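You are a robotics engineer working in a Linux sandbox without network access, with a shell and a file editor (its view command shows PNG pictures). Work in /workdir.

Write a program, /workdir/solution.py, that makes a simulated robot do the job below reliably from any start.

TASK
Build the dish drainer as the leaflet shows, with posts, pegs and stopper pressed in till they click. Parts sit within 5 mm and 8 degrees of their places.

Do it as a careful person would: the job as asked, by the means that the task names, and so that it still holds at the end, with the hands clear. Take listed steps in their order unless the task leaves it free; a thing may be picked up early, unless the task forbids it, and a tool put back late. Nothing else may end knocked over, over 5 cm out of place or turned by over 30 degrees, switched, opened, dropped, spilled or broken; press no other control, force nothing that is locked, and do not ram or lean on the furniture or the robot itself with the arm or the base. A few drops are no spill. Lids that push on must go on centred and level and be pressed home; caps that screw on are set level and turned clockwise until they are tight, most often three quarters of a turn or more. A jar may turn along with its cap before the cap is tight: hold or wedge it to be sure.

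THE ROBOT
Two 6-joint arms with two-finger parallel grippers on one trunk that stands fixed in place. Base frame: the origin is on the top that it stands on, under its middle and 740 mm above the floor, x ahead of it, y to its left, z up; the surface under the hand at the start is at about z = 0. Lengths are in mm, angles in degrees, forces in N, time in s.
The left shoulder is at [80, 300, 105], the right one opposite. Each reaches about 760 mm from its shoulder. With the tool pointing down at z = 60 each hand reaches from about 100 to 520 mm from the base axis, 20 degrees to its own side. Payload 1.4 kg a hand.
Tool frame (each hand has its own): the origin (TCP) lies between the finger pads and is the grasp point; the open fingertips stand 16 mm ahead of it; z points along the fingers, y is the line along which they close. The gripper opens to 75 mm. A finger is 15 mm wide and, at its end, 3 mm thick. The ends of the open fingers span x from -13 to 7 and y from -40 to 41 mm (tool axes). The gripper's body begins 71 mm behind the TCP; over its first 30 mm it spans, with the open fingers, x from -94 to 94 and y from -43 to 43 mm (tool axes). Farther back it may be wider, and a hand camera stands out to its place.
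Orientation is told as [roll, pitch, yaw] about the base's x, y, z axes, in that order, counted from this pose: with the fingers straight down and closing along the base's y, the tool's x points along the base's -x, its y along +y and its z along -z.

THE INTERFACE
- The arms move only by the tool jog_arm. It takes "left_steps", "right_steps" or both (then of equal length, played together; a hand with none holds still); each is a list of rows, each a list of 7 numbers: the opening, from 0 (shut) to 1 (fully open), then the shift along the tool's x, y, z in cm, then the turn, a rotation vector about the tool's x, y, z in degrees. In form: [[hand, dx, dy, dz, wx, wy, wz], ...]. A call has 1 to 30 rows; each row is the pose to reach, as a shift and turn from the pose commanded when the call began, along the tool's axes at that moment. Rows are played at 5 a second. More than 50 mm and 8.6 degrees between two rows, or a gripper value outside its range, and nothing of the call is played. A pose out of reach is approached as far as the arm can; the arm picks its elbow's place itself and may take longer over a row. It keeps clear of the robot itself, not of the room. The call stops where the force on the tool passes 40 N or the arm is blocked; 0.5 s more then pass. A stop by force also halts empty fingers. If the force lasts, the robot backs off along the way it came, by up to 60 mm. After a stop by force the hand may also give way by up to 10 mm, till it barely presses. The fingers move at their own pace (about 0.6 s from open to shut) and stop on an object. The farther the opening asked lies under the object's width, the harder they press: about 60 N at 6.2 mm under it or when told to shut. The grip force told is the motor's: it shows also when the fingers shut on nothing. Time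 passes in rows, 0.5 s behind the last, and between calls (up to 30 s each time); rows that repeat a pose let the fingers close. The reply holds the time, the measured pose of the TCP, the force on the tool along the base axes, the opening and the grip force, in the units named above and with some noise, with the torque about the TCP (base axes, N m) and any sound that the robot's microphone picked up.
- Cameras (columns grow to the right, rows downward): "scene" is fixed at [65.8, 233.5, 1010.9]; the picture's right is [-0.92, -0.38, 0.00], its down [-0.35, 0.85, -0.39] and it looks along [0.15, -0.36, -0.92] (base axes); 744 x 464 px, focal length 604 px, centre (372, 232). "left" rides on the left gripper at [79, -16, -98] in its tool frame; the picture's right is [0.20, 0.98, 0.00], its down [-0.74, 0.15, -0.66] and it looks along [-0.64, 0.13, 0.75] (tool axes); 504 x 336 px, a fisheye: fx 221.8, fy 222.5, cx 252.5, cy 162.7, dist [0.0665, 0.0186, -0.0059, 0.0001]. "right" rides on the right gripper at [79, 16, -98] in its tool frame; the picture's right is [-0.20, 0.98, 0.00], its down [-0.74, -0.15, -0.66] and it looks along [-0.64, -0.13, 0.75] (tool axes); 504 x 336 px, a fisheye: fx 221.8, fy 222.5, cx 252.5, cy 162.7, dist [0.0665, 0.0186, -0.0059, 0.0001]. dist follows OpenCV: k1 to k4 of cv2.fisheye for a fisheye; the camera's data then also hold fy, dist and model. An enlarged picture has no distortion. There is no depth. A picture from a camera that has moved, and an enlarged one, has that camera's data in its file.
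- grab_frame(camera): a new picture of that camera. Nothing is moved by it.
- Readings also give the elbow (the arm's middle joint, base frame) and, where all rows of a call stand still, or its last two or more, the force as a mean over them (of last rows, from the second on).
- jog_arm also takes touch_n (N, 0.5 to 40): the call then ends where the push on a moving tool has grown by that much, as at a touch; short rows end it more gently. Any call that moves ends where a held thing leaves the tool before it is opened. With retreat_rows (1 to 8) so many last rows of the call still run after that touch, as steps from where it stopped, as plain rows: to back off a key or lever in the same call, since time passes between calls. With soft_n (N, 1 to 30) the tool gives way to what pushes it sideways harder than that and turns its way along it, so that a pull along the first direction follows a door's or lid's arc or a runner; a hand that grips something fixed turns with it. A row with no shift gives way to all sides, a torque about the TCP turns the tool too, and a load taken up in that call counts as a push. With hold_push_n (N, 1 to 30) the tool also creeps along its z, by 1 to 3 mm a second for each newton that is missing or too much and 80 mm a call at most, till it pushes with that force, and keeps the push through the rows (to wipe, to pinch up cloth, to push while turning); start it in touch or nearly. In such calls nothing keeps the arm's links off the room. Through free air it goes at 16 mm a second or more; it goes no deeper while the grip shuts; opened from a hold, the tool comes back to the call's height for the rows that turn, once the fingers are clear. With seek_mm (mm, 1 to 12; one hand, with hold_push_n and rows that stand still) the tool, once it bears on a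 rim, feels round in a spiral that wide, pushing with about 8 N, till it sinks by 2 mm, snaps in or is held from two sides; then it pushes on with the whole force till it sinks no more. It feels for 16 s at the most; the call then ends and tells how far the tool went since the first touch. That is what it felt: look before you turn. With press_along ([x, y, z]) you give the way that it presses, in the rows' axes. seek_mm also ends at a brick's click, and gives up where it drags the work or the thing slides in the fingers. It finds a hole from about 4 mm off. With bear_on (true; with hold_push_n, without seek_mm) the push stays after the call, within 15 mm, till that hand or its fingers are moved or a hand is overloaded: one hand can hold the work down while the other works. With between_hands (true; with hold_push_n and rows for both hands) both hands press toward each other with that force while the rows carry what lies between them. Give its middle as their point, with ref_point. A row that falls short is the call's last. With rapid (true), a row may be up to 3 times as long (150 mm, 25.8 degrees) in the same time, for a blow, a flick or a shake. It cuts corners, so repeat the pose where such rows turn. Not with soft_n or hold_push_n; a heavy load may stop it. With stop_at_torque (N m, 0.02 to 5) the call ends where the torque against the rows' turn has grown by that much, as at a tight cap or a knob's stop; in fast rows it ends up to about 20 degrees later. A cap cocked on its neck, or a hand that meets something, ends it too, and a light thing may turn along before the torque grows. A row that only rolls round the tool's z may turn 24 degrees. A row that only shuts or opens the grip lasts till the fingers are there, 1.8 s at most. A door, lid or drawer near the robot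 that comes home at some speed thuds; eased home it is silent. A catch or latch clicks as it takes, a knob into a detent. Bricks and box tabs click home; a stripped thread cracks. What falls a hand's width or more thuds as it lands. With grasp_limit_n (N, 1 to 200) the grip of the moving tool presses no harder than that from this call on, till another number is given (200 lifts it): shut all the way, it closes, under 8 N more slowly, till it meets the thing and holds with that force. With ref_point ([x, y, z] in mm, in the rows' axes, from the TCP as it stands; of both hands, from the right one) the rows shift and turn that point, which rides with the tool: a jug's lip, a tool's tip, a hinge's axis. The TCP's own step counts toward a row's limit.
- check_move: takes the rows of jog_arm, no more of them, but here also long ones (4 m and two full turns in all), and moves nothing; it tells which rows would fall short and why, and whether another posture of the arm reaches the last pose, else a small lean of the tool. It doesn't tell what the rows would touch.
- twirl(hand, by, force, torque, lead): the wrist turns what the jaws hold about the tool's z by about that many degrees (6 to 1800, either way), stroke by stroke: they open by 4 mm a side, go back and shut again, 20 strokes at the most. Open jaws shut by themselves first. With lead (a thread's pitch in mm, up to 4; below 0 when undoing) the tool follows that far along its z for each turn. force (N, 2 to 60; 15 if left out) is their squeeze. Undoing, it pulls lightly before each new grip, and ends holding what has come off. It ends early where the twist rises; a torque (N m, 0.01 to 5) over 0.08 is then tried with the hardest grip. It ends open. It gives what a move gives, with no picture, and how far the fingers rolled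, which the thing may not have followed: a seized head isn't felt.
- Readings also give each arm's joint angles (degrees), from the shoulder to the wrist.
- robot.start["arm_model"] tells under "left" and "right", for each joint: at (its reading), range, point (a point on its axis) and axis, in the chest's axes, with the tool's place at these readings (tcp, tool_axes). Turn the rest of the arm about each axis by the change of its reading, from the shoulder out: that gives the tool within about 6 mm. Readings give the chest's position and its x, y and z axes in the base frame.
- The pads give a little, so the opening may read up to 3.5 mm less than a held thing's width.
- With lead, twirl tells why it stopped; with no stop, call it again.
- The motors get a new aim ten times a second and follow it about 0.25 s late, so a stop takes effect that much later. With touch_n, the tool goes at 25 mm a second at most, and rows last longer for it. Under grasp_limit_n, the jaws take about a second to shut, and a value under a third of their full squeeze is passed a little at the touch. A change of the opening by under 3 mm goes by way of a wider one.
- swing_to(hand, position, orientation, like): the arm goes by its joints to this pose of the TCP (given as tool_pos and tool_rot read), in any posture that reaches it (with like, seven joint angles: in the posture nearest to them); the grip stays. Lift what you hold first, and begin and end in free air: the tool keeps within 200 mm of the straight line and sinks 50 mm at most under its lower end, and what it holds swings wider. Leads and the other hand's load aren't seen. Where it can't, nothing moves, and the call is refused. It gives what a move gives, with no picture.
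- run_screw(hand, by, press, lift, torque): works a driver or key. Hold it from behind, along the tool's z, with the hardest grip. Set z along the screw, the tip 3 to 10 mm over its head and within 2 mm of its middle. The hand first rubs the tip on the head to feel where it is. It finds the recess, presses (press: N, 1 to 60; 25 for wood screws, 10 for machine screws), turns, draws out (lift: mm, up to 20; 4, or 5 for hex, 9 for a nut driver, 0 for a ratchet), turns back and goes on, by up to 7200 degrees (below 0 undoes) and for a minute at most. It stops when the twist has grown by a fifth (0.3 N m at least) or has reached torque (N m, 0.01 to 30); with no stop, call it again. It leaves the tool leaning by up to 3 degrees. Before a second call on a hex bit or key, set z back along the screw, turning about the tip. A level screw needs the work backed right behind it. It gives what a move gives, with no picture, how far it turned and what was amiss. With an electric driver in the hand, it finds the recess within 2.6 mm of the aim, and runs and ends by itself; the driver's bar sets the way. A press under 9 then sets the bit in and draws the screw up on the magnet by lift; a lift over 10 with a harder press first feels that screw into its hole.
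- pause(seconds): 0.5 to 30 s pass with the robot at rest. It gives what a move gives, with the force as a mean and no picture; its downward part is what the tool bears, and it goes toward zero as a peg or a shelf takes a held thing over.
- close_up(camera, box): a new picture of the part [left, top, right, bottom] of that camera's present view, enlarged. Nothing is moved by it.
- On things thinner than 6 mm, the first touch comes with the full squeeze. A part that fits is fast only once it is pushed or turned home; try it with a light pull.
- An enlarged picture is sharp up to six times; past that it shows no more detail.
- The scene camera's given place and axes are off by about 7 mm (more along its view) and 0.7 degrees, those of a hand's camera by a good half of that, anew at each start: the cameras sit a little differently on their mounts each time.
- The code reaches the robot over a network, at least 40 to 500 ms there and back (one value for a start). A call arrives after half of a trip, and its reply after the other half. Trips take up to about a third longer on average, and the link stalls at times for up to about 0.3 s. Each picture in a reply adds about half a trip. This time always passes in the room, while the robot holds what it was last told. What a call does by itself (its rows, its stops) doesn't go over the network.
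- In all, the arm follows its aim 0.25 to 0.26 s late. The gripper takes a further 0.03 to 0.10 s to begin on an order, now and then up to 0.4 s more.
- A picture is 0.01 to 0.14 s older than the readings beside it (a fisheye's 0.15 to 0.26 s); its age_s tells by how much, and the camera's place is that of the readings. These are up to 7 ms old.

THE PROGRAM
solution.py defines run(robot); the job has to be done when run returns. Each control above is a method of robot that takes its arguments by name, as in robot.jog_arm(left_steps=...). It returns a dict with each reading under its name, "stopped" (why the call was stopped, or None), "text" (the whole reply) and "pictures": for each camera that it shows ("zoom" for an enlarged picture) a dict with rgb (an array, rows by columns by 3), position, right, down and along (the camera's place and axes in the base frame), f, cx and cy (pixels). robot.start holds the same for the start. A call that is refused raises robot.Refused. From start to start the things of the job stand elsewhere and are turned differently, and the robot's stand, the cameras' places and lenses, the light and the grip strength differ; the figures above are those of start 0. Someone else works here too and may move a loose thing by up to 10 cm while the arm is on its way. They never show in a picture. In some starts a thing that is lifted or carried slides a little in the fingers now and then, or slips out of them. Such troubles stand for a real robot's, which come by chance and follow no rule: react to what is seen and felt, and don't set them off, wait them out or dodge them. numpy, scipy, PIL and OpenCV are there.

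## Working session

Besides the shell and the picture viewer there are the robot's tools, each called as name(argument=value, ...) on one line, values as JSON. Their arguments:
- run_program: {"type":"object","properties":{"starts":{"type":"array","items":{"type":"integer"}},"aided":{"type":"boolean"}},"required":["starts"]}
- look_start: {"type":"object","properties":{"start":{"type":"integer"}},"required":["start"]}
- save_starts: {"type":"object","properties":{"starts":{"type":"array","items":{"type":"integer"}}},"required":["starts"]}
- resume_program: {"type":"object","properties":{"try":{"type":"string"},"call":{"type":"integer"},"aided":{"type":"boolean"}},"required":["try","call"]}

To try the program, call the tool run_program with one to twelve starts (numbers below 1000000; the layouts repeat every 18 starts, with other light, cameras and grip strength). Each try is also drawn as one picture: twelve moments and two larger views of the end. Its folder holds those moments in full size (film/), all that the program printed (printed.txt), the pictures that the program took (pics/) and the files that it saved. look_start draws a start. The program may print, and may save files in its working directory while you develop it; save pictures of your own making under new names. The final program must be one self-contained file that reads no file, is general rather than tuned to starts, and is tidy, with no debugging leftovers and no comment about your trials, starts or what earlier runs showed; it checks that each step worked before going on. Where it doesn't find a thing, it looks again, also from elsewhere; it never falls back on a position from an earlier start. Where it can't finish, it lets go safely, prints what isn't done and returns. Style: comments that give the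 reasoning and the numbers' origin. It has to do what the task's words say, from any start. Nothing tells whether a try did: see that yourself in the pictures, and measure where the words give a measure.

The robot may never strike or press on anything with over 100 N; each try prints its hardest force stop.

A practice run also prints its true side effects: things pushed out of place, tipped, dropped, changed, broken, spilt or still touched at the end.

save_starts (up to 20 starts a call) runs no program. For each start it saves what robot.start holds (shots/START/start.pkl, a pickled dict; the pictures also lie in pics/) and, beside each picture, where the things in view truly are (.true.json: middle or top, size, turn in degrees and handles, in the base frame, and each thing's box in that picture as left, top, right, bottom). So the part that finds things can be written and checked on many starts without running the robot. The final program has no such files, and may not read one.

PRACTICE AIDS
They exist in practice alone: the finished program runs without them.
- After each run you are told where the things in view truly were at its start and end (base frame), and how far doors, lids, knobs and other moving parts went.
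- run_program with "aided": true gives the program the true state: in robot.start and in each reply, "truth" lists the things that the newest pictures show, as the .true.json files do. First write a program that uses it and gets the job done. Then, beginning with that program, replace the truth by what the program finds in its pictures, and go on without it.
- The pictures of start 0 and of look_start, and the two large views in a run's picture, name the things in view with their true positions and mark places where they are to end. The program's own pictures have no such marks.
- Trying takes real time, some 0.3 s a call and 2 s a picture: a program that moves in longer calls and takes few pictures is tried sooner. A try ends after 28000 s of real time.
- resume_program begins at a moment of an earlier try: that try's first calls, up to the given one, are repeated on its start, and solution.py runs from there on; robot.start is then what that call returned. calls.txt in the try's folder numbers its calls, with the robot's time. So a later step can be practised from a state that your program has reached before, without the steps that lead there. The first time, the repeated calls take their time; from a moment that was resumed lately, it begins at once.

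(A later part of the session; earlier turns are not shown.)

```bash
cd /workdir; cat src/g_plan.py
```

```text
# ---------------------------------------------------------------- planning

FAR = 40.0    # gaps wider than this don't matter
HOVER = 14.0  # a part arrives this far above its hole
# A rail is let go a little above its seat, since the fingertips reach almost to its underside.
EARLY = {'long rail': 1.0, 'short rail': 4.5}


def solid_gaps(balls, solids):
    gaps = np.full(len(balls), FAR)
    for T, half, r in solids:
        d = np.abs((balls[:, :3] - T[:3, 3]) @ T[:3, :3]) - half
        gaps = np.minimum(gaps, np.linalg.norm(np.maximum(d, 0), axis=1) + np.minimum(d.max(1), 0) - r - balls[:, 3])
    return gaps


def placed(kind, T):
    return [(T @ S, half, r) for S, half, r in SOLIDS[kind]]


def hidden(world, point, eyes, but):
    """Which of these cameras have a known thing in their line of sight to the point."""
    line = (point + unit(eyes - point)[:, None] * np.arange(15, 150, 5)[:, None]).reshape(-1, 3)
    solids = [solid for t in world.known() if t is not but and gap(t.pose(), pose(point))[0] < 200
              for solid in placed(t.kind, t.pose())]
    return solid_gaps(np.c_[line, np.zeros(len(line))], solids).reshape(len(eyes), -1).min(1) < 4


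class Room:
    """All that one arm has to keep clear of, as groups of solids."""

    def __init__(self, world, arm, but=(), other_arm=True):
        self.arm = arm
        things = [t for t in world.known() if t not in but and t.parent is not arm]
        other = world.other(arm)
        groups = [placed(t.kind, t.pose()) for t in things]
        groups += [MAST, FEET[other.name]]
        if other_arm:
            groups.append([slab(b[:3], [b[3] + 15] * 3, b[3] + 15) for b in other.bulk(other.true_angles(), False)])
        else:  # wherever it is sent, its upper arm stands about here
            groups.append([rod(other.base + [0, 0, 100], other.base + [0, 0, 400], 125)])
        if world.jars:  # the jars, and beyond them the rest of that kit with its leaflet
            edge = min(jar[1] for jar in world.jars)
            groups += [placed('jar', flat(x, y)) for x, y, _ in world.jars]
            groups.append([slab((420, edge + 330, 0), (280, 300, 140)), slab((640, edge + 300, 0), (110, 300, 270))])
        if not world.leaflet.known:  # its foot is nowhere nearer than 480
            groups += [placed('leaflet', flat(480, y)) for y in (-400, 0, 400)]
        a, b = world.wall or np.array([(0, -440, 0), (1, -440, 0)])  # if unseen, as near as the arm's foot allows
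        groups.append([slab(a - (0, 95, 0), (900, 100, 2000), 0, rz(math.degrees(math.atan2(*(b - a)[1::-1]))))])
        groups.append([slab((780, 0, 0), (100, 2000, 2000))])  # the back wall, nowhere nearer than 680
        self.groups = groups
        self.bounds = []
        for solids in groups:
            reach = np.array([[T[:3, 3] + s * (np.abs(T[:3, :3]) @ half + r) for s in (-1, 1)] for T, half, r in solids])
            self.bounds.append((reach[:, 0].min(0) - FAR, reach[:, 1].max(0) + FAR))

    def gaps(self, q, opening, load=None):
        """For each posture: the gap to each group, to the arm's own foot and upper arm, and to the table."""
        hand, limbs = self.arm.balls(q, opening)
        frames = links(self.arm.base, q)
        if load is not None:
            hand = np.concatenate([hand, carried(frames[6], load)], 1)
        balls = np.concatenate([hand, limbs], 1).reshape(-1, 4)
        low, high = (balls[:, :3] - balls[:, 3:]).T, (balls[:, :3] + balls[:, 3:]).T
        columns = []
        for solids, (lo, hi) in zip(self.groups, self.bounds):
            near = np.flatnonzero((low[2] < hi[2]) & (high[0] > lo[0]) & (low[0] < hi[0]) & (high[1] > lo[1]) & (low[1] < hi[1]))
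            gaps = np.full(len(balls), FAR)
            if len(near):
                gaps[near] = solid_gaps(balls[near], solids)
            columns.append(gaps.reshape(len(q), -1).min(1))
        columns.append(solid_gaps(hand.reshape(-1, 4), FEET[self.arm.name]).reshape(len(q), -1).min(1))
        up = (hand[..., :3] - frames[1][:, None, :3, 3]) @ frames[1][:, :3, :3]
        up[..., 2] -= np.clip(up[..., 2], 0, UPPER)
        columns.append((np.linalg.norm(up, axis=-1) - hand[..., 3] - 51).min(1))  # with the margin that the robot keeps
        columns.append((hand[..., 2] - hand[..., 3]).min(1) + 1.5)  # fingertips may graze the table
        return np.minimum(np.stack(columns, 1), FAR)

    def leeway(self, q):
        return leeway(q - self.arm.belief.x[self.arm.own[:6]])

    def detours(self, start, goal):
        """Via points to try: none; up to one level and across; and ever wilder ones by chance."""
        base, rng, tries = self.arm.base, np.random.default_rng(0), [[]]
        ends = [(q, links(base, q)[6]) for q in (start, goal)]
        for level in np.arange(min(T[2, 3] for _, T in ends) + 15, 330, 15):
            rises = [(q, T, level - T[2, 3]) for q, T in ends if level > T[2, 3] + 5]
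            swung = [lifted(base, q, rise) for q, _, rise in rises]
            plumb = [angles(base, raised(T, rise)) for _, T, rise in rises]
            tries += [[a if self.leeway(a) > 3 else b for a, b in zip(plumb, swung)], swung]
        for k in range(400):  # raising the shoulder or the elbow lifts the hand
            size = math.radians(3 + k / 8)
            lifts = [-size * rng.uniform([0, -0.3, -0.5, 0, 0, 0], [0, 1.3, 1.3, 0, 0, 0])
                     + size * rng.normal(size=6) * [0.2, 0, 0, 0.4, 0.3, 0.5] * (k % 2) for _ in range(2)]
            shares = rng.uniform(0, 0.3, 2) * (k % 3 == 0)
            tries.append([start + shares[0] * (goal - start) + lifts[0], goal + shares[1] * (start - goal) + lifts[1]])
        return [np.array([start, *[np.clip(v, JOINT_LOW + 0.1, JOINT_HIGH - 0.1) for v in vias], goal]) for vias in tries]

    def route(self, start, goal, opening, load):
        """A free way from start to goal, as legs of joint angles with the gap at each; None if there is none."""
        base, ends = self.arm.base, np.array([start, goal])
        end_gaps = self.gaps(ends, opening, load).min(1)
        if end_gaps[1] < -4:
            log('  route blocked', np.round(self.gaps(ends, opening, load)[1]))  # dbg
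            return None
        end_points, least = links(base, ends)[6][:, :3, 3], min(end_gaps.min() - 1.5, 6)

        def leg(a, b, step):
            q = np.linspace(a, b, int(sweep(base, a, b) / step) + 2)
            return q, self.gaps(q, opening, load).min(1)

        def lack(q, gaps):
            """The mm missing to a gap of 22. Near an end that is itself tight, it is enough for the gap to grow."""
            away = np.linalg.norm(links(base, q)[6][:, None, :3, 3] - end_points, axis=-1)
            return max((np.minimum((end_gaps + 0.12 * away).min(1) - 1.5, 22) - gaps).max(), 0) + 100 * (gaps.min() < least)

        def effort(stops):
            """What a way's height and winding are worth in such mm. A part is carried low, as it may fall."""
            return links(base, stops)[6][:, 2, 3].max() / (15 if len(load) else 50) + np.abs(np.diff(stops, axis=0)).sum()

        best = np.inf, None
        for cost, stops in sorted([(effort(stops), stops) for stops in self.detours(start, goal)], key=lambda way: way[0]):
            if cost >= best[0]:
                break
            worst = 0.0
            for step in (14, 5):  # coarsely first, which rules most ways out
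                legs = []
                for a, b in zip(stops, stops[1:]):
                    if cost + worst < best[0]:
                        legs.append(leg(a, b, step))
                        worst = max(worst, lack(*legs[-1]))
            if cost + worst < best[0]:
                best = cost + worst, legs
        log('  route', len(best[1]), round(max(lack(*l) for l in best[1]), 1), round(min(g.min() for _, g in best[1]), 1), end_gaps, end_points[:, 2], round(max(links(base, q)[6][:, 2, 3].max() for q, _ in best[1])), len(load) > 0)  # dbg
        return best[1] if min(gaps.min() for _, gaps in best[1]) >= least else None


def sweep(base, a, b):
    """About how far, in mm, the hand's parts travel from posture a to b."""
    T = links(base, np.linspace(a, b, 4))[6]
    shift = np.linalg.norm(np.diff(T[:, :3, 3], axis=0), axis=1).sum()
    return max(shift, 160 * np.abs(b - a).max())


class Grasp:
    """The tool's pose in the part's frame, the part's width there, and how much less it is liked."""

    def __init__(self, kind, G, width, cost, spare=6.0):
        self.kind, self.G, self.width, self.cost = kind, G, width, cost
        self.opening = min(width + 2 * spare, 75.0)

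    def moved(self, G):
        return Grasp(self.kind, G, self.width, self.cost, (self.opening - self.width) / 2)

    @cached_property
    def back(self):
        """How far back along its axis the open hand is clear of the part by more than it may be off."""
        balls = finger_balls(self.opening)
        balls = np.vstack([balls, balls * [1, 0, 1, 1]])
        return next((d for d in range(30, 90, 6)
                     if solid_gaps(carried(self.G @ pose((0, 0, -d)), balls), SOLIDS[self.kind]).min() > 10), 90)

    @cached_property
    def balls(self):
        """The hand, open and shut, in the part's frame. Its big parts get a margin."""
        palm = palm_balls(self.opening, 0) + [0, 0, 0, 10]
        return carried(self.G, np.vstack([finger_balls(self.opening), finger_balls(self.width), palm]))


def rail_grasps(kind, step, leans, width, height, turn):
    """Across a rail that is that wide and high as it lies, with the fingertips 3 mm short of the table."""
    hole, found = TIPS[kind][0, 0], []
    for x in np.linspace(4 - hole, hole - 4, int(2 * hole / step) + 1):
        for lean in leans:
            z = 3 + 16 * math.cos(math.radians(lean)) + 6 * abs(math.sin(math.radians(lean))) - height / 2
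            # Near the middle, an error in the hand's turn counts least; the camera sees 80 mm to its side.
            cost = (lean / 30) ** 2 + (x / 75) ** 2 + 0.7 * soft(x + hole, 70, 100) + abs(turn) / 30
            found.append(Grasp(kind, pose((x, 0, RAIL / 2), rx(turn)) @ tool_pose((0, 0, z), 0, lean), width, cost, 4.0))
    return found


def upright_grasps(kind):
    found = []
    if kind in PLUGGED:
        # Height, width there, and a cost: high grips guide the plug less well and are for tight places.
        spots = {'post': [(44, 16, 0)], 'peg': [(50, 15.7, 0), (68, 15, 0.3), (86, 14.5, 0.8)],
                 'stopper': [(38, 14.4, 0), (42, 14.4, 2), (46, 14.4, 5)]}[kind]
        found = [Grasp(kind, tool_pose((0, 0, height), 0, lean), width, cost + ((lean - 12) / 18) ** 2, 4 if cost > 1 else 6)
                 for height, width, cost in spots for lean in (-20, -10, 0, 5, 10, 20, 28, 35, 42, 50)]
    elif kind == 'hoop':  # across the top bar, about which the hand may also roll
        for y, z, rolls in ((0, 74, (0, 15, -15, 30, -30, 42, -42)), (-30, 69, (0,)), (30, 69, (0,))):
            found += [Grasp(kind, pose((0, y, z), ry(roll)) @ tool_pose((0, 0, 0), 90, lean), 10,
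                            ((lean - 5) / 25) ** 2 + (roll / 25) ** 2 + abs(y) / 30, 4.5)
                      for roll in rolls for lean in (-30, -15, 0, 10, 20, 30, 40)]
    elif kind == 'cup':  # round the whole cup, or pinching one wall
        for yaw, half in ((0, 27), (90, 23)):
            for lean in (-30, -15, 0, 12, 24, 35, 45):
                cost = ((lean - 8) / 25) ** 2
                found.append(Grasp(kind, tool_pose((0, 0, 74), yaw, lean), 2 * half, cost))
                found += [Grasp(kind, flat(0, 0, yaw) @ tool_pose((0, s * (half - 1.5), 79), 0, lean), 2.5, cost + 1.5, 7)
                          for s in (1, -1)]
    else:
        found = rail_grasps(kind, 14, (-30, -15, 0, 12, 24, 35, 45), 18, RAIL, 0)
    return found


def lying_grasps(kind):
    """Grasps for a part that has toppled. The other hand then has to take it over."""
    if kind in RAILS:
        return [g for turn in (90, -90) for g in rail_grasps(kind, 39, (-25, 0, 25), RAIL, 18, turn)]
    # Where on the part, the hand's heading, the width there, and how high that spot lies above the table.
    spots = {'stopper': [((0, 0, 4), 0, 10, 11), ((0, 0, 30), 0, 14.4, 7.5)],
             'post': [((0, 0, z), 0, width, 8) for z, width in ((5, 10), (24, 16), (43, 16), (72, 8.2))],
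             'peg': [((0, 0, z), 0, width, 7.5) for z, width in ((24, 16.7), (55, 15.5), (88, 14.4))],
             'hoop': [((0, y, z), 0, 10, 5.5) for y in (LEG, -LEG) for z in (25, 45)],
             'cup': [((0, 0, z), yaw, width, 20) for z in (18, 50) for yaw, width in ((0, 51), (90, 43))]}[kind]
    found = []
    for at, yaw, width, height in spots:
        for slant in (-30, -15, 0, 15, 30):
            reach = min((height - 1 - 6 * abs(math.sin(math.radians(slant)))) / math.cos(math.radians(slant)), 16)
            found += [Grasp(kind, tool_pose(at, yaw, side * (90 + slant)) @ pose((0, 0, reach - 16)), width,
                            3 + (slant / 25) ** 2, 5) for side in (1, -1)]
    if kind == 'hoop':
        found += [Grasp(kind, pose((0, 0, 75.5), ry(roll)) @ tool_pose((0, 0, 12.5), 90, lean), 10, 3.5, 5)
                  for roll in (90, -90) for lean in (-15, 0, 15)]
    if kind == 'cup':  # upside down
        found += [Grasp(kind, tool_pose((0, 0, 8), yaw, 180 + slant), width, 3 + (slant / 25) ** 2)
                  for yaw, width in ((0, 50), (90, 42)) for slant in (-30, -15, 0, 15, 30)]
    return found


@cache
def grasps(kind):
    return upright_grasps(kind) + lying_grasps(kind)


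def spins(kind, step):
    """The turns after which a part looks the same."""
    return np.array([flat(0, 0, a) for a in np.arange(0, 360, step if kind in PLUGGED else 180)])


def crowding(gaps, ease):
    """A cost for gaps under 10 mm. The last column is the table, which fingertips may come close to."""
    blocked = (gaps.min(1) < 0.5 - ease) | (gaps[:, -1] < -2.5)
    eased = gaps + np.eye(gaps.shape[1])[-1] * 7
    return np.where(blocked, np.inf, 6 * (np.maximum(1 - eased / 10, 0) ** 2).sum(1))


def rate(world, arm, part, T, options, lift, ease=0.0):
    """For each grasp: the cost of handling the part at pose T, and the best of its spins.

    All shapes have a few mm of margin; `ease` gives up that much of it, and some of the joints' leeway.
    """
    turns, bold = spins(part.kind, 7.5 if ease else 15), min(ease, 3)
    room = Room(world, arm, [part], other_arm=False)
    costs = np.full((len(options), len(turns)), np.inf)
    own = placed(part.kind, T)
    for k, grasp in enumerate(options):
        at, balls = T @ turns @ grasp.G, carried(T @ turns, grasp.balls[grasp.balls[:, 3] < 12])
        ok = np.flatnonzero((at[:, 2, 2] < -0.55) & ((balls[..., 2] - balls[..., 3]).min(1) > -1 - bold))
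        if not len(ok):
            continue
        steps = [at @ pose((0, 0, -share * grasp.back)) for share in (0, 0.5, 1)] + [raised(at, lift / 2), raised(at, lift)]
        q = angles(arm.base, np.array(steps))
        room_left = room.leeway(q).min(0)
        ok = ok[room_left[ok] > 4 - bold]
        if not len(ok):
            continue
        cost = 3 * soft(room_left[ok], 18, 4) ** 2 + ((q[0, ok, 4:] / [0.8, 1.6]) ** 2).sum(1)
        empty = q[:3, ok].reshape(-1, 6)
        itself = solid_gaps(arm.balls(empty, grasp.opening)[0].reshape(-1, 4), own).reshape(3, len(ok), -1).min((0, 2))
        gaps = np.vstack([room.gaps(empty, grasp.opening), room.gaps(q[3:, ok].reshape(-1, 6), grasp.width)])
        cost += crowding(gaps.reshape(5, len(ok), -1).min(0), ease)
        if part.kind in PLUGGED:  # the hand's camera should see the plug
            cost += 4 * hidden(world, T[:3, 3] + (0, 0, lift - 5), (steps[-1][ok] @ arm.camera.local)[:, :3, 3], part)
        costs[k, ok] = np.where(itself > 1 - bold, cost, np.inf)
    return costs.min(1), turns[costs.argmin(1)]


def lift_of(part):
    """How far a part has to rise to be clear of its hole, or of what it rests on."""
    return 12 + (DEPTH[part.kind] if part.parent or part.astray else 10)


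def rate_putting(world, arm, part, seat, options, ease=0.0):
    early = EARLY.get(part.kind, 0.0)
    return rate(world, arm, part, raised(world.tray.pose() @ seat, early), options, DEPTH[part.kind] + HOVER - early, ease)


def ball_gap(A, B):
    return (cdist(A[:, :3], B[:, :3]) - A[:, 3:] - B[:, 3]).min()


def sharing(first, second):
    """For each spin of the second grasp: the cost of having both hands on the part."""
    gaps = np.array([ball_gap(first.balls, B) for B in carried(spins(first.kind, 45), second.balls)])
    return np.where(gaps > 1, 10 + 8 * soft(gaps, 14, 0) ** 2, np.inf)


@cache
def sharing_table(kind):
    options = grasps(kind)
    table = np.full((len(options),) * 2, np.inf)
    for i, j in zip(*np.triu_indices(len(options), 1)):
        table[i, j] = table[j, i] = sharing(options[i], options[j]).min()
    return table


def onward(world, arm, part, seat, handovers, ease):
    """For each grasp in this arm: the cost of getting the part into its seat with up to so many handovers."""
    options = grasps(part.kind)
    costs = rate_putting(world, arm, part, seat, options, ease)[0]
    if handovers:
        later = onward(world, world.other(arm), part, seat, handovers - 1, ease)
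        costs = np.minimum(costs, (sharing_table(part.kind) + later).min(1))
    return costs + [grasp.cost for grasp in options]


class Plan:
    """One arm takes a part; `spin` turns the part's frame to the grasp's. In a handover, the giver has a posture too."""

    def __init__(self, cost, part, arm, grasp, spin, giving=None):
        self.cost, self.part, self.arm, self.grasp, self.spin, self.giving = cost, part, arm, grasp, spin, giving
        self.back = grasp.back if giving is None else grasp.back + 25

    def at(self, short=0.0):
        """The tool's pose at the grasp, or that far short of it."""
        return self.part.pose() @ self.spin @ self.grasp.G @ pose((0, 0, -short))

    def opening(self, world):
        """The opening that leaves the fingers as far from the part as from its neighbours, up to 9 mm."""
        if self.giving is not None:
            return self.grasp.opening
        room = Room(world, self.arm, [self.part], other_arm=False)
        q = angles(self.arm.base, np.array([self.at(share * self.back) for share in (0, 0.5, 1)]))
        options = np.minimum(np.linspace(self.grasp.opening, self.grasp.width + 18, 6), 75)
        return float(max(options, key=lambda wide: min((wide - self.grasp.width) / 2, room.gaps(q, wide)[:, :-1].min() - 2)))


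def plan_picking(world, part, seat, handovers, ease, tried):
    """The cheapest way over both arms and all grasps to pick up a part for that seat, or None.

    `tried` counts how often each arm and grasp has been planned for that seat; repeats cost more.
    """
    best, options = None, grasps(part.kind)
    for arm in world.arms.values():
        total, turns = rate(world, arm, part, part.pose(), options, lift_of(part), ease)
        if np.isfinite(total).any():
            total += onward(world, arm, part, seat, handovers, ease) + [1.5 * tried.count((arm, g)) for g in options]
            k = int(total.argmin())
            if np.isfinite(total[k]) and (best is None or total[k] < best.cost):
                best = Plan(float(total[k]), part, arm, options[k], turns[k])
    return best


def meeting_place(world, giver, held, grasp, spin):
    """A plan for the other arm to take the giver's part with that grasp, somewhere in the air; or None."""
    taker, part, n = world.other(giver), giver.held, 6000
    rng = np.random.default_rng(0)
    T = np.tile(np.eye(4), (n, 1, 1))
    T[:, :3, :3], T[:, :3, 3] = Rotation.random(n, rng).as_matrix(), rng.uniform((220, -120, 150), (380, 120, 300), (n, 3))
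    back = pose((0, 0, -grasp.back - 25))
    moves = [(arm, angles(arm.base, np.array([T @ G, T @ G @ back])), Room(world, arm, [part], False))
             for arm, G in ((giver, held.G), (taker, spin @ grasp.G))]
    room_left = np.min([room.leeway(q).min(0) for _, q, room in moves], 0)
    # Low and near the robot, a part that falls does least harm.
    cost = 3 * soft(room_left, 45, 8) ** 2 + T[:, 2, 3] / 150 + T[:, 0, 3] / 150
    for k in np.argsort(np.where(room_left > 8, cost, np.inf))[:min(80, (room_left > 8).sum())]:
        giving, (taking, waiting) = moves[0][1][0, k], moves[1][1][:, k]
        if (all(room.gaps(q[:, k], 60, arm.load()).min() > 25 for arm, q, room in moves)
                and ball_gap(np.vstack(taker.balls(waiting, grasp.opening)), giver.bulk(giving, False)) > 19
                and ball_gap(taker.balls(taking, grasp.opening)[1], giver.bulk(giving)) > 25
                and ball_gap(giver.balls(giving, held.opening)[1], taker.bulk(taking)) > 25):
            return Plan(float(cost[k]), part, taker, grasp, spin, giving)
    return None


def plan_handover(world, giver, held, seat):
    """How the other arm takes over the giver's part so that it gets nearer to its seat, or None."""
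    part = giver.held
    options, turns = grasps(part.kind), spins(part.kind, 45)
    shared = np.array([sharing(held, grasp) for grasp in options])
    for ease in (0.0, 3.0):
        total = shared + onward(world, world.other(giver), part, seat, 1, ease)[:, None]
        for k in np.argsort(total, axis=None)[:min(30, np.isfinite(total).sum())]:
            plan = meeting_place(world, giver, held, options[k // len(turns)], turns[k % len(turns)])
            if plan:
                return plan
    return None


def plan_unloading(world, arm, standing):
    """A tool pose that brings the held part down to just above an empty piece of the table, or None.

    With `standing` the part is upright there; else it comes down as it is held.
    """
    spots = GRID[::10, ::10].reshape(-1, 2)
    spots = spots[(spots[:, 0] > 110) & (spots[:, 1] < world.left_edge() - 70) & (np.linalg.norm(spots - arm.base[:2], axis=1) < 520)]
    facing = np.array([flat(*p, math.degrees(math.atan2(*(p - arm.base[:2])[::-1]))) for p in spots])
    if standing:
        holds = [flat(0, 0, turn) @ inv(arm.held.relative()) for turn in range(0, 360, 20)]
    else:
        holds = [tool_pose((0, 0, 0), turn, lean) for lean in (0, 20) for turn in range(-90, 91, 30)]
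    balls, room, best = np.vstack([arm.load(), finger_balls(arm.opening)]), Room(world, arm, other_arm=False), (-9, None)
    for hold in holds:
        down = carried(hold, balls)
        T = facing @ raised(hold, 1.5 - (down[:, 2] - down[:, 3]).min())
        q = angles(arm.base, np.array([T, raised(T, 50)]))
        ok = np.flatnonzero(room.leeway(q).min(0) > 8)
        if len(ok):
            gaps = room.gaps(q[:, ok].reshape(-1, 6), arm.opening + 14, arm.load())[:, :-1].reshape(2, len(ok), -1).min((0, 2))
            # Roomy, at a handy reach, and towards the middle, where both arms get at it.
            merit = (gaps - np.abs(spots[ok, 1]) / 100 - np.abs(np.linalg.norm(spots[ok] - arm.base[:2], axis=1) - 340) / 15
                     - 3 * (q[0, ok, 4:] ** 2).sum(1))
            merit[gaps < 4] = -np.inf
            best = max(best, (merit.max(), T[ok[merit.argmax()]]), key=lambda option: option[0])
    return best[1]


def vantage(world, arm, point, seed, distance, unlike=None):
    """A posture from which the hand's camera has the point in plain view, with its cost; or None.

    It looks past the other arm if that one is at work, and from another side than a camera at `unlike`.
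    """
    rng, n = np.random.default_rng(seed), 5000
    other = world.other(arm)
    slant, far = np.radians(rng.uniform(0, 65 if other.held else 50, n)), distance * rng.uniform(0.75, 1.3, n)
    looks = Rotation.from_euler('ZYZ', np.c_[rng.uniform(0, 2 * np.pi, n), np.pi - slant,
                                             rng.uniform(0, 2 * np.pi, n)]).as_matrix()
    C = np.tile(np.eye(4), (n, 1, 1))
    C[:, :3, 3] = point - looks[:, :, 2] * far[:, None]
    C[:, :3, :3] = looks @ rx(-19)  # the clear part of the picture lies 19 degrees above its middle
    T = C @ inv(arm.camera.local)
    q = angles(arm.base, T)
    room = Room(world, arm, other_arm=bool(other.held))
    cost = ((slant / 0.45) ** 2 + ((far / distance - 1) / 0.25) ** 2 + ((q[:, 4:] / [0.7, 2.0]) ** 2).sum(1)
            + 0.4 * np.abs(q - arm.q).max(1) + 4 * soft(-arm.side * T[:, 1, 3], 0, 150) + rng.uniform(0, 0.5, n))
    if unlike is not None:
        cost += 8 * soft(looks[:, :, 2] @ unit(point - unlike), 0.6, 0.95)
    # At 150 mm the fingers pass over all that may stand unseen on the table.
    ok = np.flatnonzero((room.leeway(q) > 6) & (T[:, 2, 3] > 150) & (T[:, 0, 3] < 480))
    if other.held:
        balls = np.vstack(other.balls(other.true_angles(), other.opening))
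        along = np.maximum((point - balls[:, :3]) @ looks[ok, :, 2].T, 0)
        aside = np.sqrt(np.maximum(((point - balls[:, :3]) ** 2).sum(1)[:, None] - along ** 2, 0))
        ok = ok[(aside - balls[:, 3:] > 6 + 0.08 * along).all(0)]
    if unlike is not None and len(ok):
        cost[ok] += 12 * hidden(world, point, C[ok, :3, 3], other.held)
    ok = ok[np.argsort(cost[ok])[:150]]
    if len(ok):
        ok = ok[room.gaps(q[ok], 75).min(1) > 25]
    return (float(cost[ok[0]]), q[ok[0]]) if len(ok) else None


def arm_gap(a, qa, b, qb):
    """The least gap between arm a in each of its postures and arm b in any of its own."""
    return np.array([ball_gap(A, b.bulk(qb).reshape(-1, 4)) for A in a.bulk(qa)])


def parking(world, arm, heading, postures):
    """A high, drawn-in posture near that heading which leaves the other arm room for its postures."""
    q = np.radians([[h, shoulder, elbow, 92, 0, 0] for h in range(-90, 91, 10) for shoulder, elbow in ((-14, 92), (-45, 90))])
    want = 0.5 * (arm.q[0] + 0.3 * arm.side) if heading is None else math.radians(heading)
    gaps = Room(world, arm, other_arm=False).gaps(q, 75, arm.load()).min(1)
    cost = np.abs(q[:, 0] - want) - 0.3 * q[:, 1] + 10 * soft(gaps, 35, 0) ** 2 + 100 * (gaps < 8)
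    return q[(cost + 10 * soft(arm_gap(arm, q, world.other(arm), postures), 120, 0) ** 2).argmin()]
```

```bash
cd /workdir; cat src/h_hand.py src/i_look.py
```

```text
# ---------------------------------------------------------------- moving a hand

class Trouble(Exception):
    """A step didn't work; the text says why."""


class Hand:
    """Drives one arm to true poses, making up for its errors and for the friction in its joints."""

    RUN_UP = np.radians([0.5, 0.35, 0.5, 0.8, 0.9, 1.2])  # more than each joint's friction and play

    def __init__(self, robot, world, name):
        self.robot, self.world, self.name, self.arm = robot, world, name, world.arms[name]
        self.command = self.arm.read   # rows count from the commanded pose, so it is kept track of
        self.grip, self.grasp = 75.0, None
        # A joint comes to rest short of its command by bias + way * band; both are learnt on the way.
        self.way, self.bias = np.zeros(6), np.zeros(6)
        self.band = np.radians([0.12, 0.2, 0.25, 0.4, 0.38, 0.6])
        self.reply, self.clicks = robot.start, 0

    def call(self, control, **args):
        try:
            self.reply = getattr(self.robot, control)(**args)
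        except self.robot.Refused as why:
            raise Trouble(str(why)) from why
        self.world.absorb(self.reply)
        self.clicks += 'snap' in self.reply['text'] or 'click' in self.reply['text']
        return self.reply

    def force(self):
        return np.array(self.reply[self.name + '_ft_force'])

    def play(self, poses, **options):
        """Plays commanded poses as rows; returns why the robot stopped, or None."""
        for k in range(0, len(poses), 30):
            steps = [inv(self.command) @ T for T in poses[k:k + 30]]
            rows = [[self.grip / 75, *(D[:3, 3] / 10), *np.degrees(rotvec(D))] for D in steps]
            reply = self.call('jog_arm', **{self.name + '_steps': np.array(rows).tolist()}, **options)
            stopped = reply['stopped'] or ('out of reach' if 'out of reach' in reply['text'] else None)
            self.command = poses[k + len(steps) - 1]
            if stopped and not options:
                log('  STOP', brief(reply['text']))  # dbg
                self.anchor()
            self.check_load()
            if stopped:
                return stopped
        return None

    def check_load(self):
        """Shut fingers that have lost their part close all the way."""
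        part = self.arm.held
        if part and self.grip == 0 and self.arm.opening < self.grasp.width / 4:
            self.arm.held = None
            part.lose()
            raise Trouble('the %s slipped out of the fingers' % part.kind)

    def anchor(self):
        """After a push or a stop the commanded pose is unknown; a swing on the spot sets it anew."""
        T = self.arm.read
        try:
            self.call('swing_to', hand=self.name, position=T[:3, 3].tolist(),
                      orientation=Rotation.from_matrix(T[:3, :3] @ DOWN).as_euler('xyz', degrees=True).tolist(),
                      like=list(self.reply[self.name + '_joint angles']))
        except Trouble:  # refused; after a stop the command is the reading anyway
            log('  swing refused')  # dbg
            pass
        self.command = T

    def follow(self, path, rest=4):
        """Goes through true postures, one a row, and comes to rest at the last."""
        arm, poses, goals = self.arm, [], []
        last, moved = arm.true_angles(), np.zeros(6, bool)
        for q in path:
            going = np.abs(q - last) > math.radians(0.03)
            self.way, last, moved = np.where(going, np.sign(q - last), self.way), np.where(going, q, last), moved | going
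            goals.append(arm.reading_for(q, self.way))
            aim = goals[-1] + self.bias + self.way * self.band
            T = links(arm.base, aim)[6]
            before = poses[-1] if poses else self.command
            shift, turn = gap(before, T)
            n = int(max(shift / 45, turn / 8)) + 1  # a row may be 50 mm and 8.6 degrees
            poses += [blend(before, T, (k + 1) / n) for k in range(n)]
        if len(goals) > 2:
            arm.pass_through(goals[len(goals) // 2])
            arm.pass_through(goals[-1] - self.way * math.radians(0.3) * moved)
        stopped = self.play(poses + poses[-1:] * rest)
        if stopped:
            raise Trouble(stopped)
        lag = goals[-1] - arm.q
        if rest >= 4: log('   lag', np.degrees(lag), self.way * moved, 'band', np.degrees(self.band), 'bias', np.degrees(self.bias), self.force())  # dbg
        if rest >= 4 and np.abs(lag).max() > math.radians(2.5):  # friction makes for 1 degree at the most
            raise Trouble('something holds the %s arm back' % self.name)
        if rest >= 4 and np.linalg.norm(self.force()) < 5:  # in touch, the lag tells nothing about friction
            surprise = np.clip(lag, -0.01, 0.01) * moved
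            self.bias += 0.35 * surprise
            self.band = np.clip(self.band + 0.2 * self.way * surprise, 0.0005, 0.025)

    def straight(self, A, B, step):
        """True postures along the straight line from A to B, both included."""
        shift, turn = gap(A, B)
        n = int(max(shift, 3 * turn) / step) + 1
        path = angles(self.arm.base, np.array([blend(A, B, k / n) for k in range(n + 1)]))
        if leeway(self.arm.reading_for(path[1:])).min() < -3:
            raise Trouble('out of reach')
        return path

    def line(self, T, step=10.0, rest=4):
        self.follow(self.straight(self.arm.pose(), T, step)[1:], rest)

    def approach(self, A, B, step=8.0):
        """Goes to A and on to B. Friction holds a joint short of its aim, so each gets a run-up from a known side."""
        path = self.straight(A, B, min(step, 0.6 * gap(A, B)[0]))
        travel = path[-1] - path[0]
        way = np.where(travel < -0.25 * self.RUN_UP, -1, 1)
        path[:2] -= np.outer([1, 0.5], way * np.maximum(self.RUN_UP - way * travel, 0))
        self.follow([*self.straight(self.arm.pose(), A, 12)[1:-1], path[0], *path])

    def rise(self, height):
        q, more = self.arm.true_angles(), height - self.arm.pose()[2, 3]
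        if more > 0:
            self.follow(np.linspace(q, lifted(self.arm.base, q, more), int(more / 15) + 2)[1:], rest=0)

    def withdraw(self):
        """Gets up and away from wherever a step has failed."""
        arm = self.arm
        self.anchor()
        try:
            if self.grip == 0 and not arm.held:
                self.fingers(min(arm.opening + 10, 75))
            if arm.held or arm.pose()[2, 3] < 140:
                self.line(raised(arm.pose(), 35) if arm.held else arm.pose() @ pose((0, 0, -35)), rest=0)
        except Trouble:  # the part is gone, or the arm is at a limit; the shoulder can still lift it
            pass
        self.rise(230 if arm.held else 190)

    def travel(self, goal, rest=4):
        """Moves to the true posture `goal` round all that is in the way, more slowly where it is tight."""
        arm = self.arm
        legs = Room(self.world, arm).route(arm.true_angles(), goal, max(self.grip, arm.opening), arm.load())
        if legs is None:
            raise Trouble('no free way for the %s arm' % self.name)
        path = []
        for q, gaps in legs:
            T = links(arm.base, q)[6]
            pace = np.clip(0.9 * np.array([gaps[max(k - 6, 0):k + 8].min() for k in range(len(q))]), 10, 36)
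            rows = [max(d / v, a / 7, 60 * np.abs(b).max() / 8)
                    for (d, a), v, b in zip(map(gap, T, T[1:]), pace, np.diff(q, axis=0))]
            clock = np.r_[0, np.cumsum(rows)]
            ticks = np.linspace(0, clock[-1], int(clock[-1]) + 2)[1:]
            path += list(np.stack([np.interp(ticks, clock, q[:, j]) for j in range(6)], 1))
            path += path[-1:] * (2 if gaps[-1] < FAR else 0)  # the arm trails its command and would cut the corner
        self.follow(path, rest)

    def downward(self, give=0.0):
        """The true way down, in the axes of the rows; `give` slants it by that share of the wrist's lean."""
        arm = self.arm
        lever = links(arm.base, arm.true_angles())[3][:3, 3] - arm.pose()[:3, 3]
        step = 12 * unit(lever * [give, give, -1] if give else [0, 0, -1])
        lower = arm.reading_for(angles(arm.base, pose(step) @ arm.pose()), arm.way)
        return unit(self.command[:3, :3].T @ (links(arm.base, lower)[6] - arm.read)[:3, 3])

    def sink(self, depth):
        """Goes straight down and leaves the sideways aim alone, so that no joint has to turn back."""
        down = self.downward()
        poses = [self.command @ pose(d * down) for d in np.linspace(0, depth, int(abs(depth) / 4) + 2)[1:]]
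        stopped = self.play(poses + poses[-1:] * 3)
        if stopped:
            raise Trouble(stopped)

    def push(self, force, rows, **options):
        """Presses down with that force. Under a hard push a leaning wrist yields outward, which would drag the tray."""
        along = self.downward(0.5 if force > 15 else 0.0)
        self.play([self.command] * rows, hold_push_n=force, press_along=along.tolist(), **options)

    def fingers(self, opening):
        self.grip = opening
        self.play([self.command] * 2)

    def let_go(self):
        self.arm.held = None
        self.fingers(self.grasp.opening)


# ---------------------------------------------------------------- looking

NUDGED = spread((1.5, 1.5, 0.1), (0.05, 0.05, 0.5))  # how far a thing shifts as it is worked on
STRAYED = spread((7, 7, 2), (0.5, 0.5, 4))           # how far round its place a picture is searched
GRIPPED = spread((0.9, 0.4, 1.1), (2.0, 0.6, 0.6))   # a part in the fingers, in the tool's axes
SLID = spread((4, 1, 5), (3, 8, 2))                  # the same, if it has slid


def in_hand(cov, part):
    """A covariance along the tool's axes, for the part that the tool holds."""
    return moved_to(cov, inv(part.relative()))


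class Lookout:
    """Takes pictures, moves the hands' cameras to good views, and keeps the belief up to date."""

    def __init__(self, robot):
        self.robot, self.world = robot, World(robot.start)
        self.hands = {name: Hand(robot, self.world, name) for name in BASES}
        self.views = 0  # seeds the choice of views, so that a second look comes from elsewhere

    def other(self, hand):
        return next(h for h in self.hands.values() if h is not hand)

    def park(self, hand, heading=None, way=None):
        """Draws a hand in, clear of the other arm and of the `way` that one is about to go."""
        postures = self.world.other(hand.arm).true_angles()[None] if way is None else way
        try:
            hand.travel(parking(self.world, hand.arm, heading, postures), rest=0)
        except Trouble:  # it stays where it is, and the other arm's routes go round it
            log(' park failed', sys.exc_info()[1])  # dbg
            pass

    def go(self, hand, q):
        """Travels to a posture. The other arm steps out of the way, unless it holds something."""
        arm, other = hand.arm, self.other(hand)
        way = np.linspace(arm.true_angles(), q, 5)
        if not other.arm.held and arm_gap(other.arm, other.arm.true_angles()[None], arm, way)[0] < 70:
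            self.park(other, way=way)
        hand.travel(q)

    def draw_near(self, hand, goal, thing):
        """Travels to the tool pose goal() by that thing; if that is tight for what is known, with a look from above first."""
        arm = hand.arm
        q = angles(arm.base, goal())
        doubt = self.world.doubt(arm, q, thing)
        room = Room(self.world, arm, other_arm=False).gaps(q[None], max(hand.grip, arm.opening), arm.load()).min()
        log(' near', round(doubt, 1), round(room, 1))  # dbg
        if room < 4 * doubt - 3:
            self.go(hand, lifted(arm.base, q, 45))
            self.correct(self.look(hand.name))
        self.go(hand, angles(arm.base, goal()))

    def look(self, camera):
        pic = self.robot.grab_frame(camera=camera)['pictures'][camera]
        arm = self.world.arms.get(camera)
        if arm:  # the arm may have crept on since its last reading
            arm.absorb(View.placed(pic) @ inv(arm.camera.local))
        shot = Shot(self.world, camera, pic)
        keep(self, shot, pic)  # dbg
        return shot

    def zoom(self, shot, point, size):
        """A close-up of a picture just taken, which shows `size` mm round that point."""
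        half = max(size * shot.view.f[0] / np.linalg.norm(point - shot.pose()[:3, 3]), 35)
        middle = np.clip(shot.pixels(point), half, [shot.view.w - half, shot.view.h - half])
        box = [int(v) for v in np.r_[middle - half, middle + half]]
        pic = self.robot.close_up(camera=shot.name, box=box)['pictures']['zoom']
        close = Shot(self.world, shot.name, pic, shot)
        keep(self, close, pic)  # dbg
        return close

    def view(self, point, distance=380.0, hands=None, unlike=None):
        """A picture of that point from whichever free hand gets the better view; None if neither gets there."""
        self.views += 1
        options = [(vantage(self.world, hand.arm, point, self.views, distance, unlike), hand)
                   for hand in hands or self.hands.values() if not hand.arm.held]
        for _, q, hand in sorted([(*found, hand) for found, hand in options if found], key=lambda option: option[0]):
            try:
                self.go(hand, q)
                if hand.grip < 75:  # out of the picture's middle
                    hand.fingers(75.0)
                return self.look(hand.name)
            except Trouble:
                log(' view failed', sys.exc_info()[1])  # dbg
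                continue
        return None

    def observe(self, shot, thing, wider=None, along=(), least=0.45):
        """Corrects the belief by the thing's edges; `wider` is how far it may have strayed meanwhile."""
        world = self.world
        fit = world.match(shot, thing, along=along)
        if wider is not None and (fit.share < 0.75 or thing.kind in RAILS):
            other = world.match(shot, thing, wider, along)
            # A rail that has shifted lengthwise still matches in all but its ends.
            needed = 0.05 if thing.kind in RAILS else 0.12
            if other.share > max(fit.share + needed, least) and other.count > fit.count + 3 and other.surprise < 20:
                log('  WIDER', thing.kind, round(fit.share, 2), fit.count)  # dbg
                thing.loosen(wider)
                fit = other
        before = inv(shot.pose()) @ thing.pose()  # dbg
        if fit.shows(least):
            world.accept(shot, thing, fit)
        log('  see', shot.name, thing.kind, round(fit.share, 2), fit.count, twist(before, fit.T) * [1, 1, 1, 57, 57, 57], thing.pose()[:3, 3], fit.shows(least))  # dbg
        return fit

    def observe_loose(self, shot, thing, least=0.45):
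        """The same for a thing on the table, with what stands in it."""
        return self.observe(shot, thing, level(STRAYED, thing.pose()), self.world.standing_in(thing), least)

    def in_sight(self, shot, thing):
        corners = np.vstack(thing.shape.pieces)
        return shot.shows(apply(thing.pose(), np.vstack([corners, (corners + corners.mean(0)) / 2]))).mean()

    def landmarks(self, shot, least):
        """The things on the table of which the picture should show that share."""
        return [t for t in self.world.loose() if t.known and t is not self.world.leaflet and self.in_sight(shot, t) > least]

    def correct(self, shot, but=None):
        """Corrects the camera's arm, and the things, by all that is in sight."""
        for thing in self.landmarks(shot, 0.4):
            if thing is not but:
                self.observe(shot, thing, along=self.world.standing_in(thing), least=0.5)

    def review(self, shot, but=(), reach=2000.0):
        """Notices which of the things within reach of the camera have been moved."""
        for thing in self.landmarks(shot, 0.6):
            if thing not in but and gap(thing.pose(), shot.pose())[0] < reach:
                fit = self.world.match(shot, thing, along=self.world.standing_in(thing))
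                if fit.share < 0.6: log('  review', shot.name, thing.kind, round(fit.share, 2), fit.total)  # dbg
                if fit.share < 0.45 and self.observe_loose(shot, thing, 0.6).denies():
                    log('  LOST', thing.kind)  # dbg
                    thing.lose()

    def missing(self):
        return [t for t in self.world.loose() if not t.known and not t.given_up]

    def take_stock(self, shot):
        """Corrects the known things by this picture, and looks for the others in it."""
        world, failed = self.world, set()
        self.correct(shot)
        find_jars(world, shot)
        for thing in self.missing():
            # The leaflet is found by the tray, and its pictures could pass for the smaller parts.
            needs = {'leaflet': world.tray, 'stopper': world.leaflet, 'short rail': world.leaflet}.get(thing.kind)
            if thing.astray:
                search_stray(world, shot, thing)
            elif needs not in self.missing() and thing.kind not in failed and not search(world, shot, thing):
                failed.add(thing.kind)
        show(self, shot)  # dbg

    def overview(self, scene=None):
        """A scene picture of the whole table: the arms step aside twice."""
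        for headings in ({'left': 40, 'right': 70}, {'right': -50, 'left': -10}):
            for name, heading in headings.items():
                self.park(self.hands[name], heading)
            shot = self.look('scene')
            scene = shot.fill_from(scene) if scene else shot
        return scene

    def least_seen(self, sought, doubt):
        """The middle of the piece of table where the sought thing most likely is, given what was seen of each."""
        world, x, y = self.world, GRID[..., 0], GRID[..., 1]
        free = (x > -40) & (x < 560) & (y > world.right_edge() + 10) & (y < min([jar[1] for jar in world.jars] + [380]))
        likely = 0.02 + (sought.last is not None and np.exp(-((GRID - sought.last[:2, 3]) ** 2).sum(-1) / 150 ** 2))
        things = [] if sought.astray else world.known()  # a dropped part may lie on other things
        solids = FEET['left'] + FEET['right'] + MAST + [s for t in things for s in placed(t.kind, t.pose())]
        free[free] = solid_gaps(np.c_[GRID[free], np.full(free.sum(), 10.0), np.zeros(free.sum())], solids) > 5
        blurred = cv2.GaussianBlur(doubt * free * likely, (0, 0), 40 / CELL)
        return np.r_[GRID[np.unravel_index((blurred * free).argmax(), x.shape)], 10]

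    def look_round(self, scene):
        """Takes stock in a scene picture, then looks from above at hints, or where least was seen, till nothing is missing."""
        world, doubt, shot = self.world, np.ones(GRID.shape[:2]), scene
        for turn in range(20):
            if shot:
                strays = [t for t in self.missing() if t.astray]
                self.take_stock(shot)
                close = 1.0 if shot is scene else np.linalg.norm(GRID - shot.pose()[:2, 3], axis=-1) < 330
                doubt *= 1 - (0.6 if strays else 0.9) * close * from_above(shot, unexplained(world, shot), 10)
            world.leaflet.given_up |= turn == 8  # it is then kept clear of wherever it could be
            if not self.missing():
                return
            sought = max(self.missing(), key=lambda t: t.hint[0])
            if sought.hint[1] is not None and turn % 3 != 2:
                at, sought.hint = sought.hint[1], (0.0, None)
            else:
                at = self.least_seen(sought, doubt)
            log(' look at', at, [t.kind for t in self.missing()])  # dbg
            doubt *= 1 - 0.6 * (np.linalg.norm(GRID - at[:2], axis=-1) < 70)
            shot = self.view(at, 280.0 if sought.astray and sought.kind != 'long rail' else 380.0,
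                             unlike=sought.shots[0].pose()[:3, 3] if sought.shots else None)
        lost = self.missing()
        for thing in lost:
            thing.given_up = True
        raise Trouble('not found: ' + ', '.join(t.kind for t in lost))

    def survey(self):
        world = self.world
        for name in BASES:
            world.calibrate(Shot(world, name, self.robot.start['pictures'][name]))
        scene = Shot(world, 'scene', self.robot.start['pictures']['scene'])
        find_jars(world, scene)
        find_wall(world, scene)
        for hand in self.hands.values():  # up, before anything is known of what stands round the hands
            hand.rise(190)
        scene = self.overview(scene)
        find_jars(world, scene)
        find_wall(world, scene)
        self.look_round(scene)
        # Each arm's errors are learnt from a safe height before it goes down.
        for name, thing in (('left', world.holder), ('right', world.tray)):
            shot = self.view(thing.pose()[:3, 3] - [30, 0, 0], hands=[self.hands[name]])
            if shot:
                self.take_stock(shot)
```

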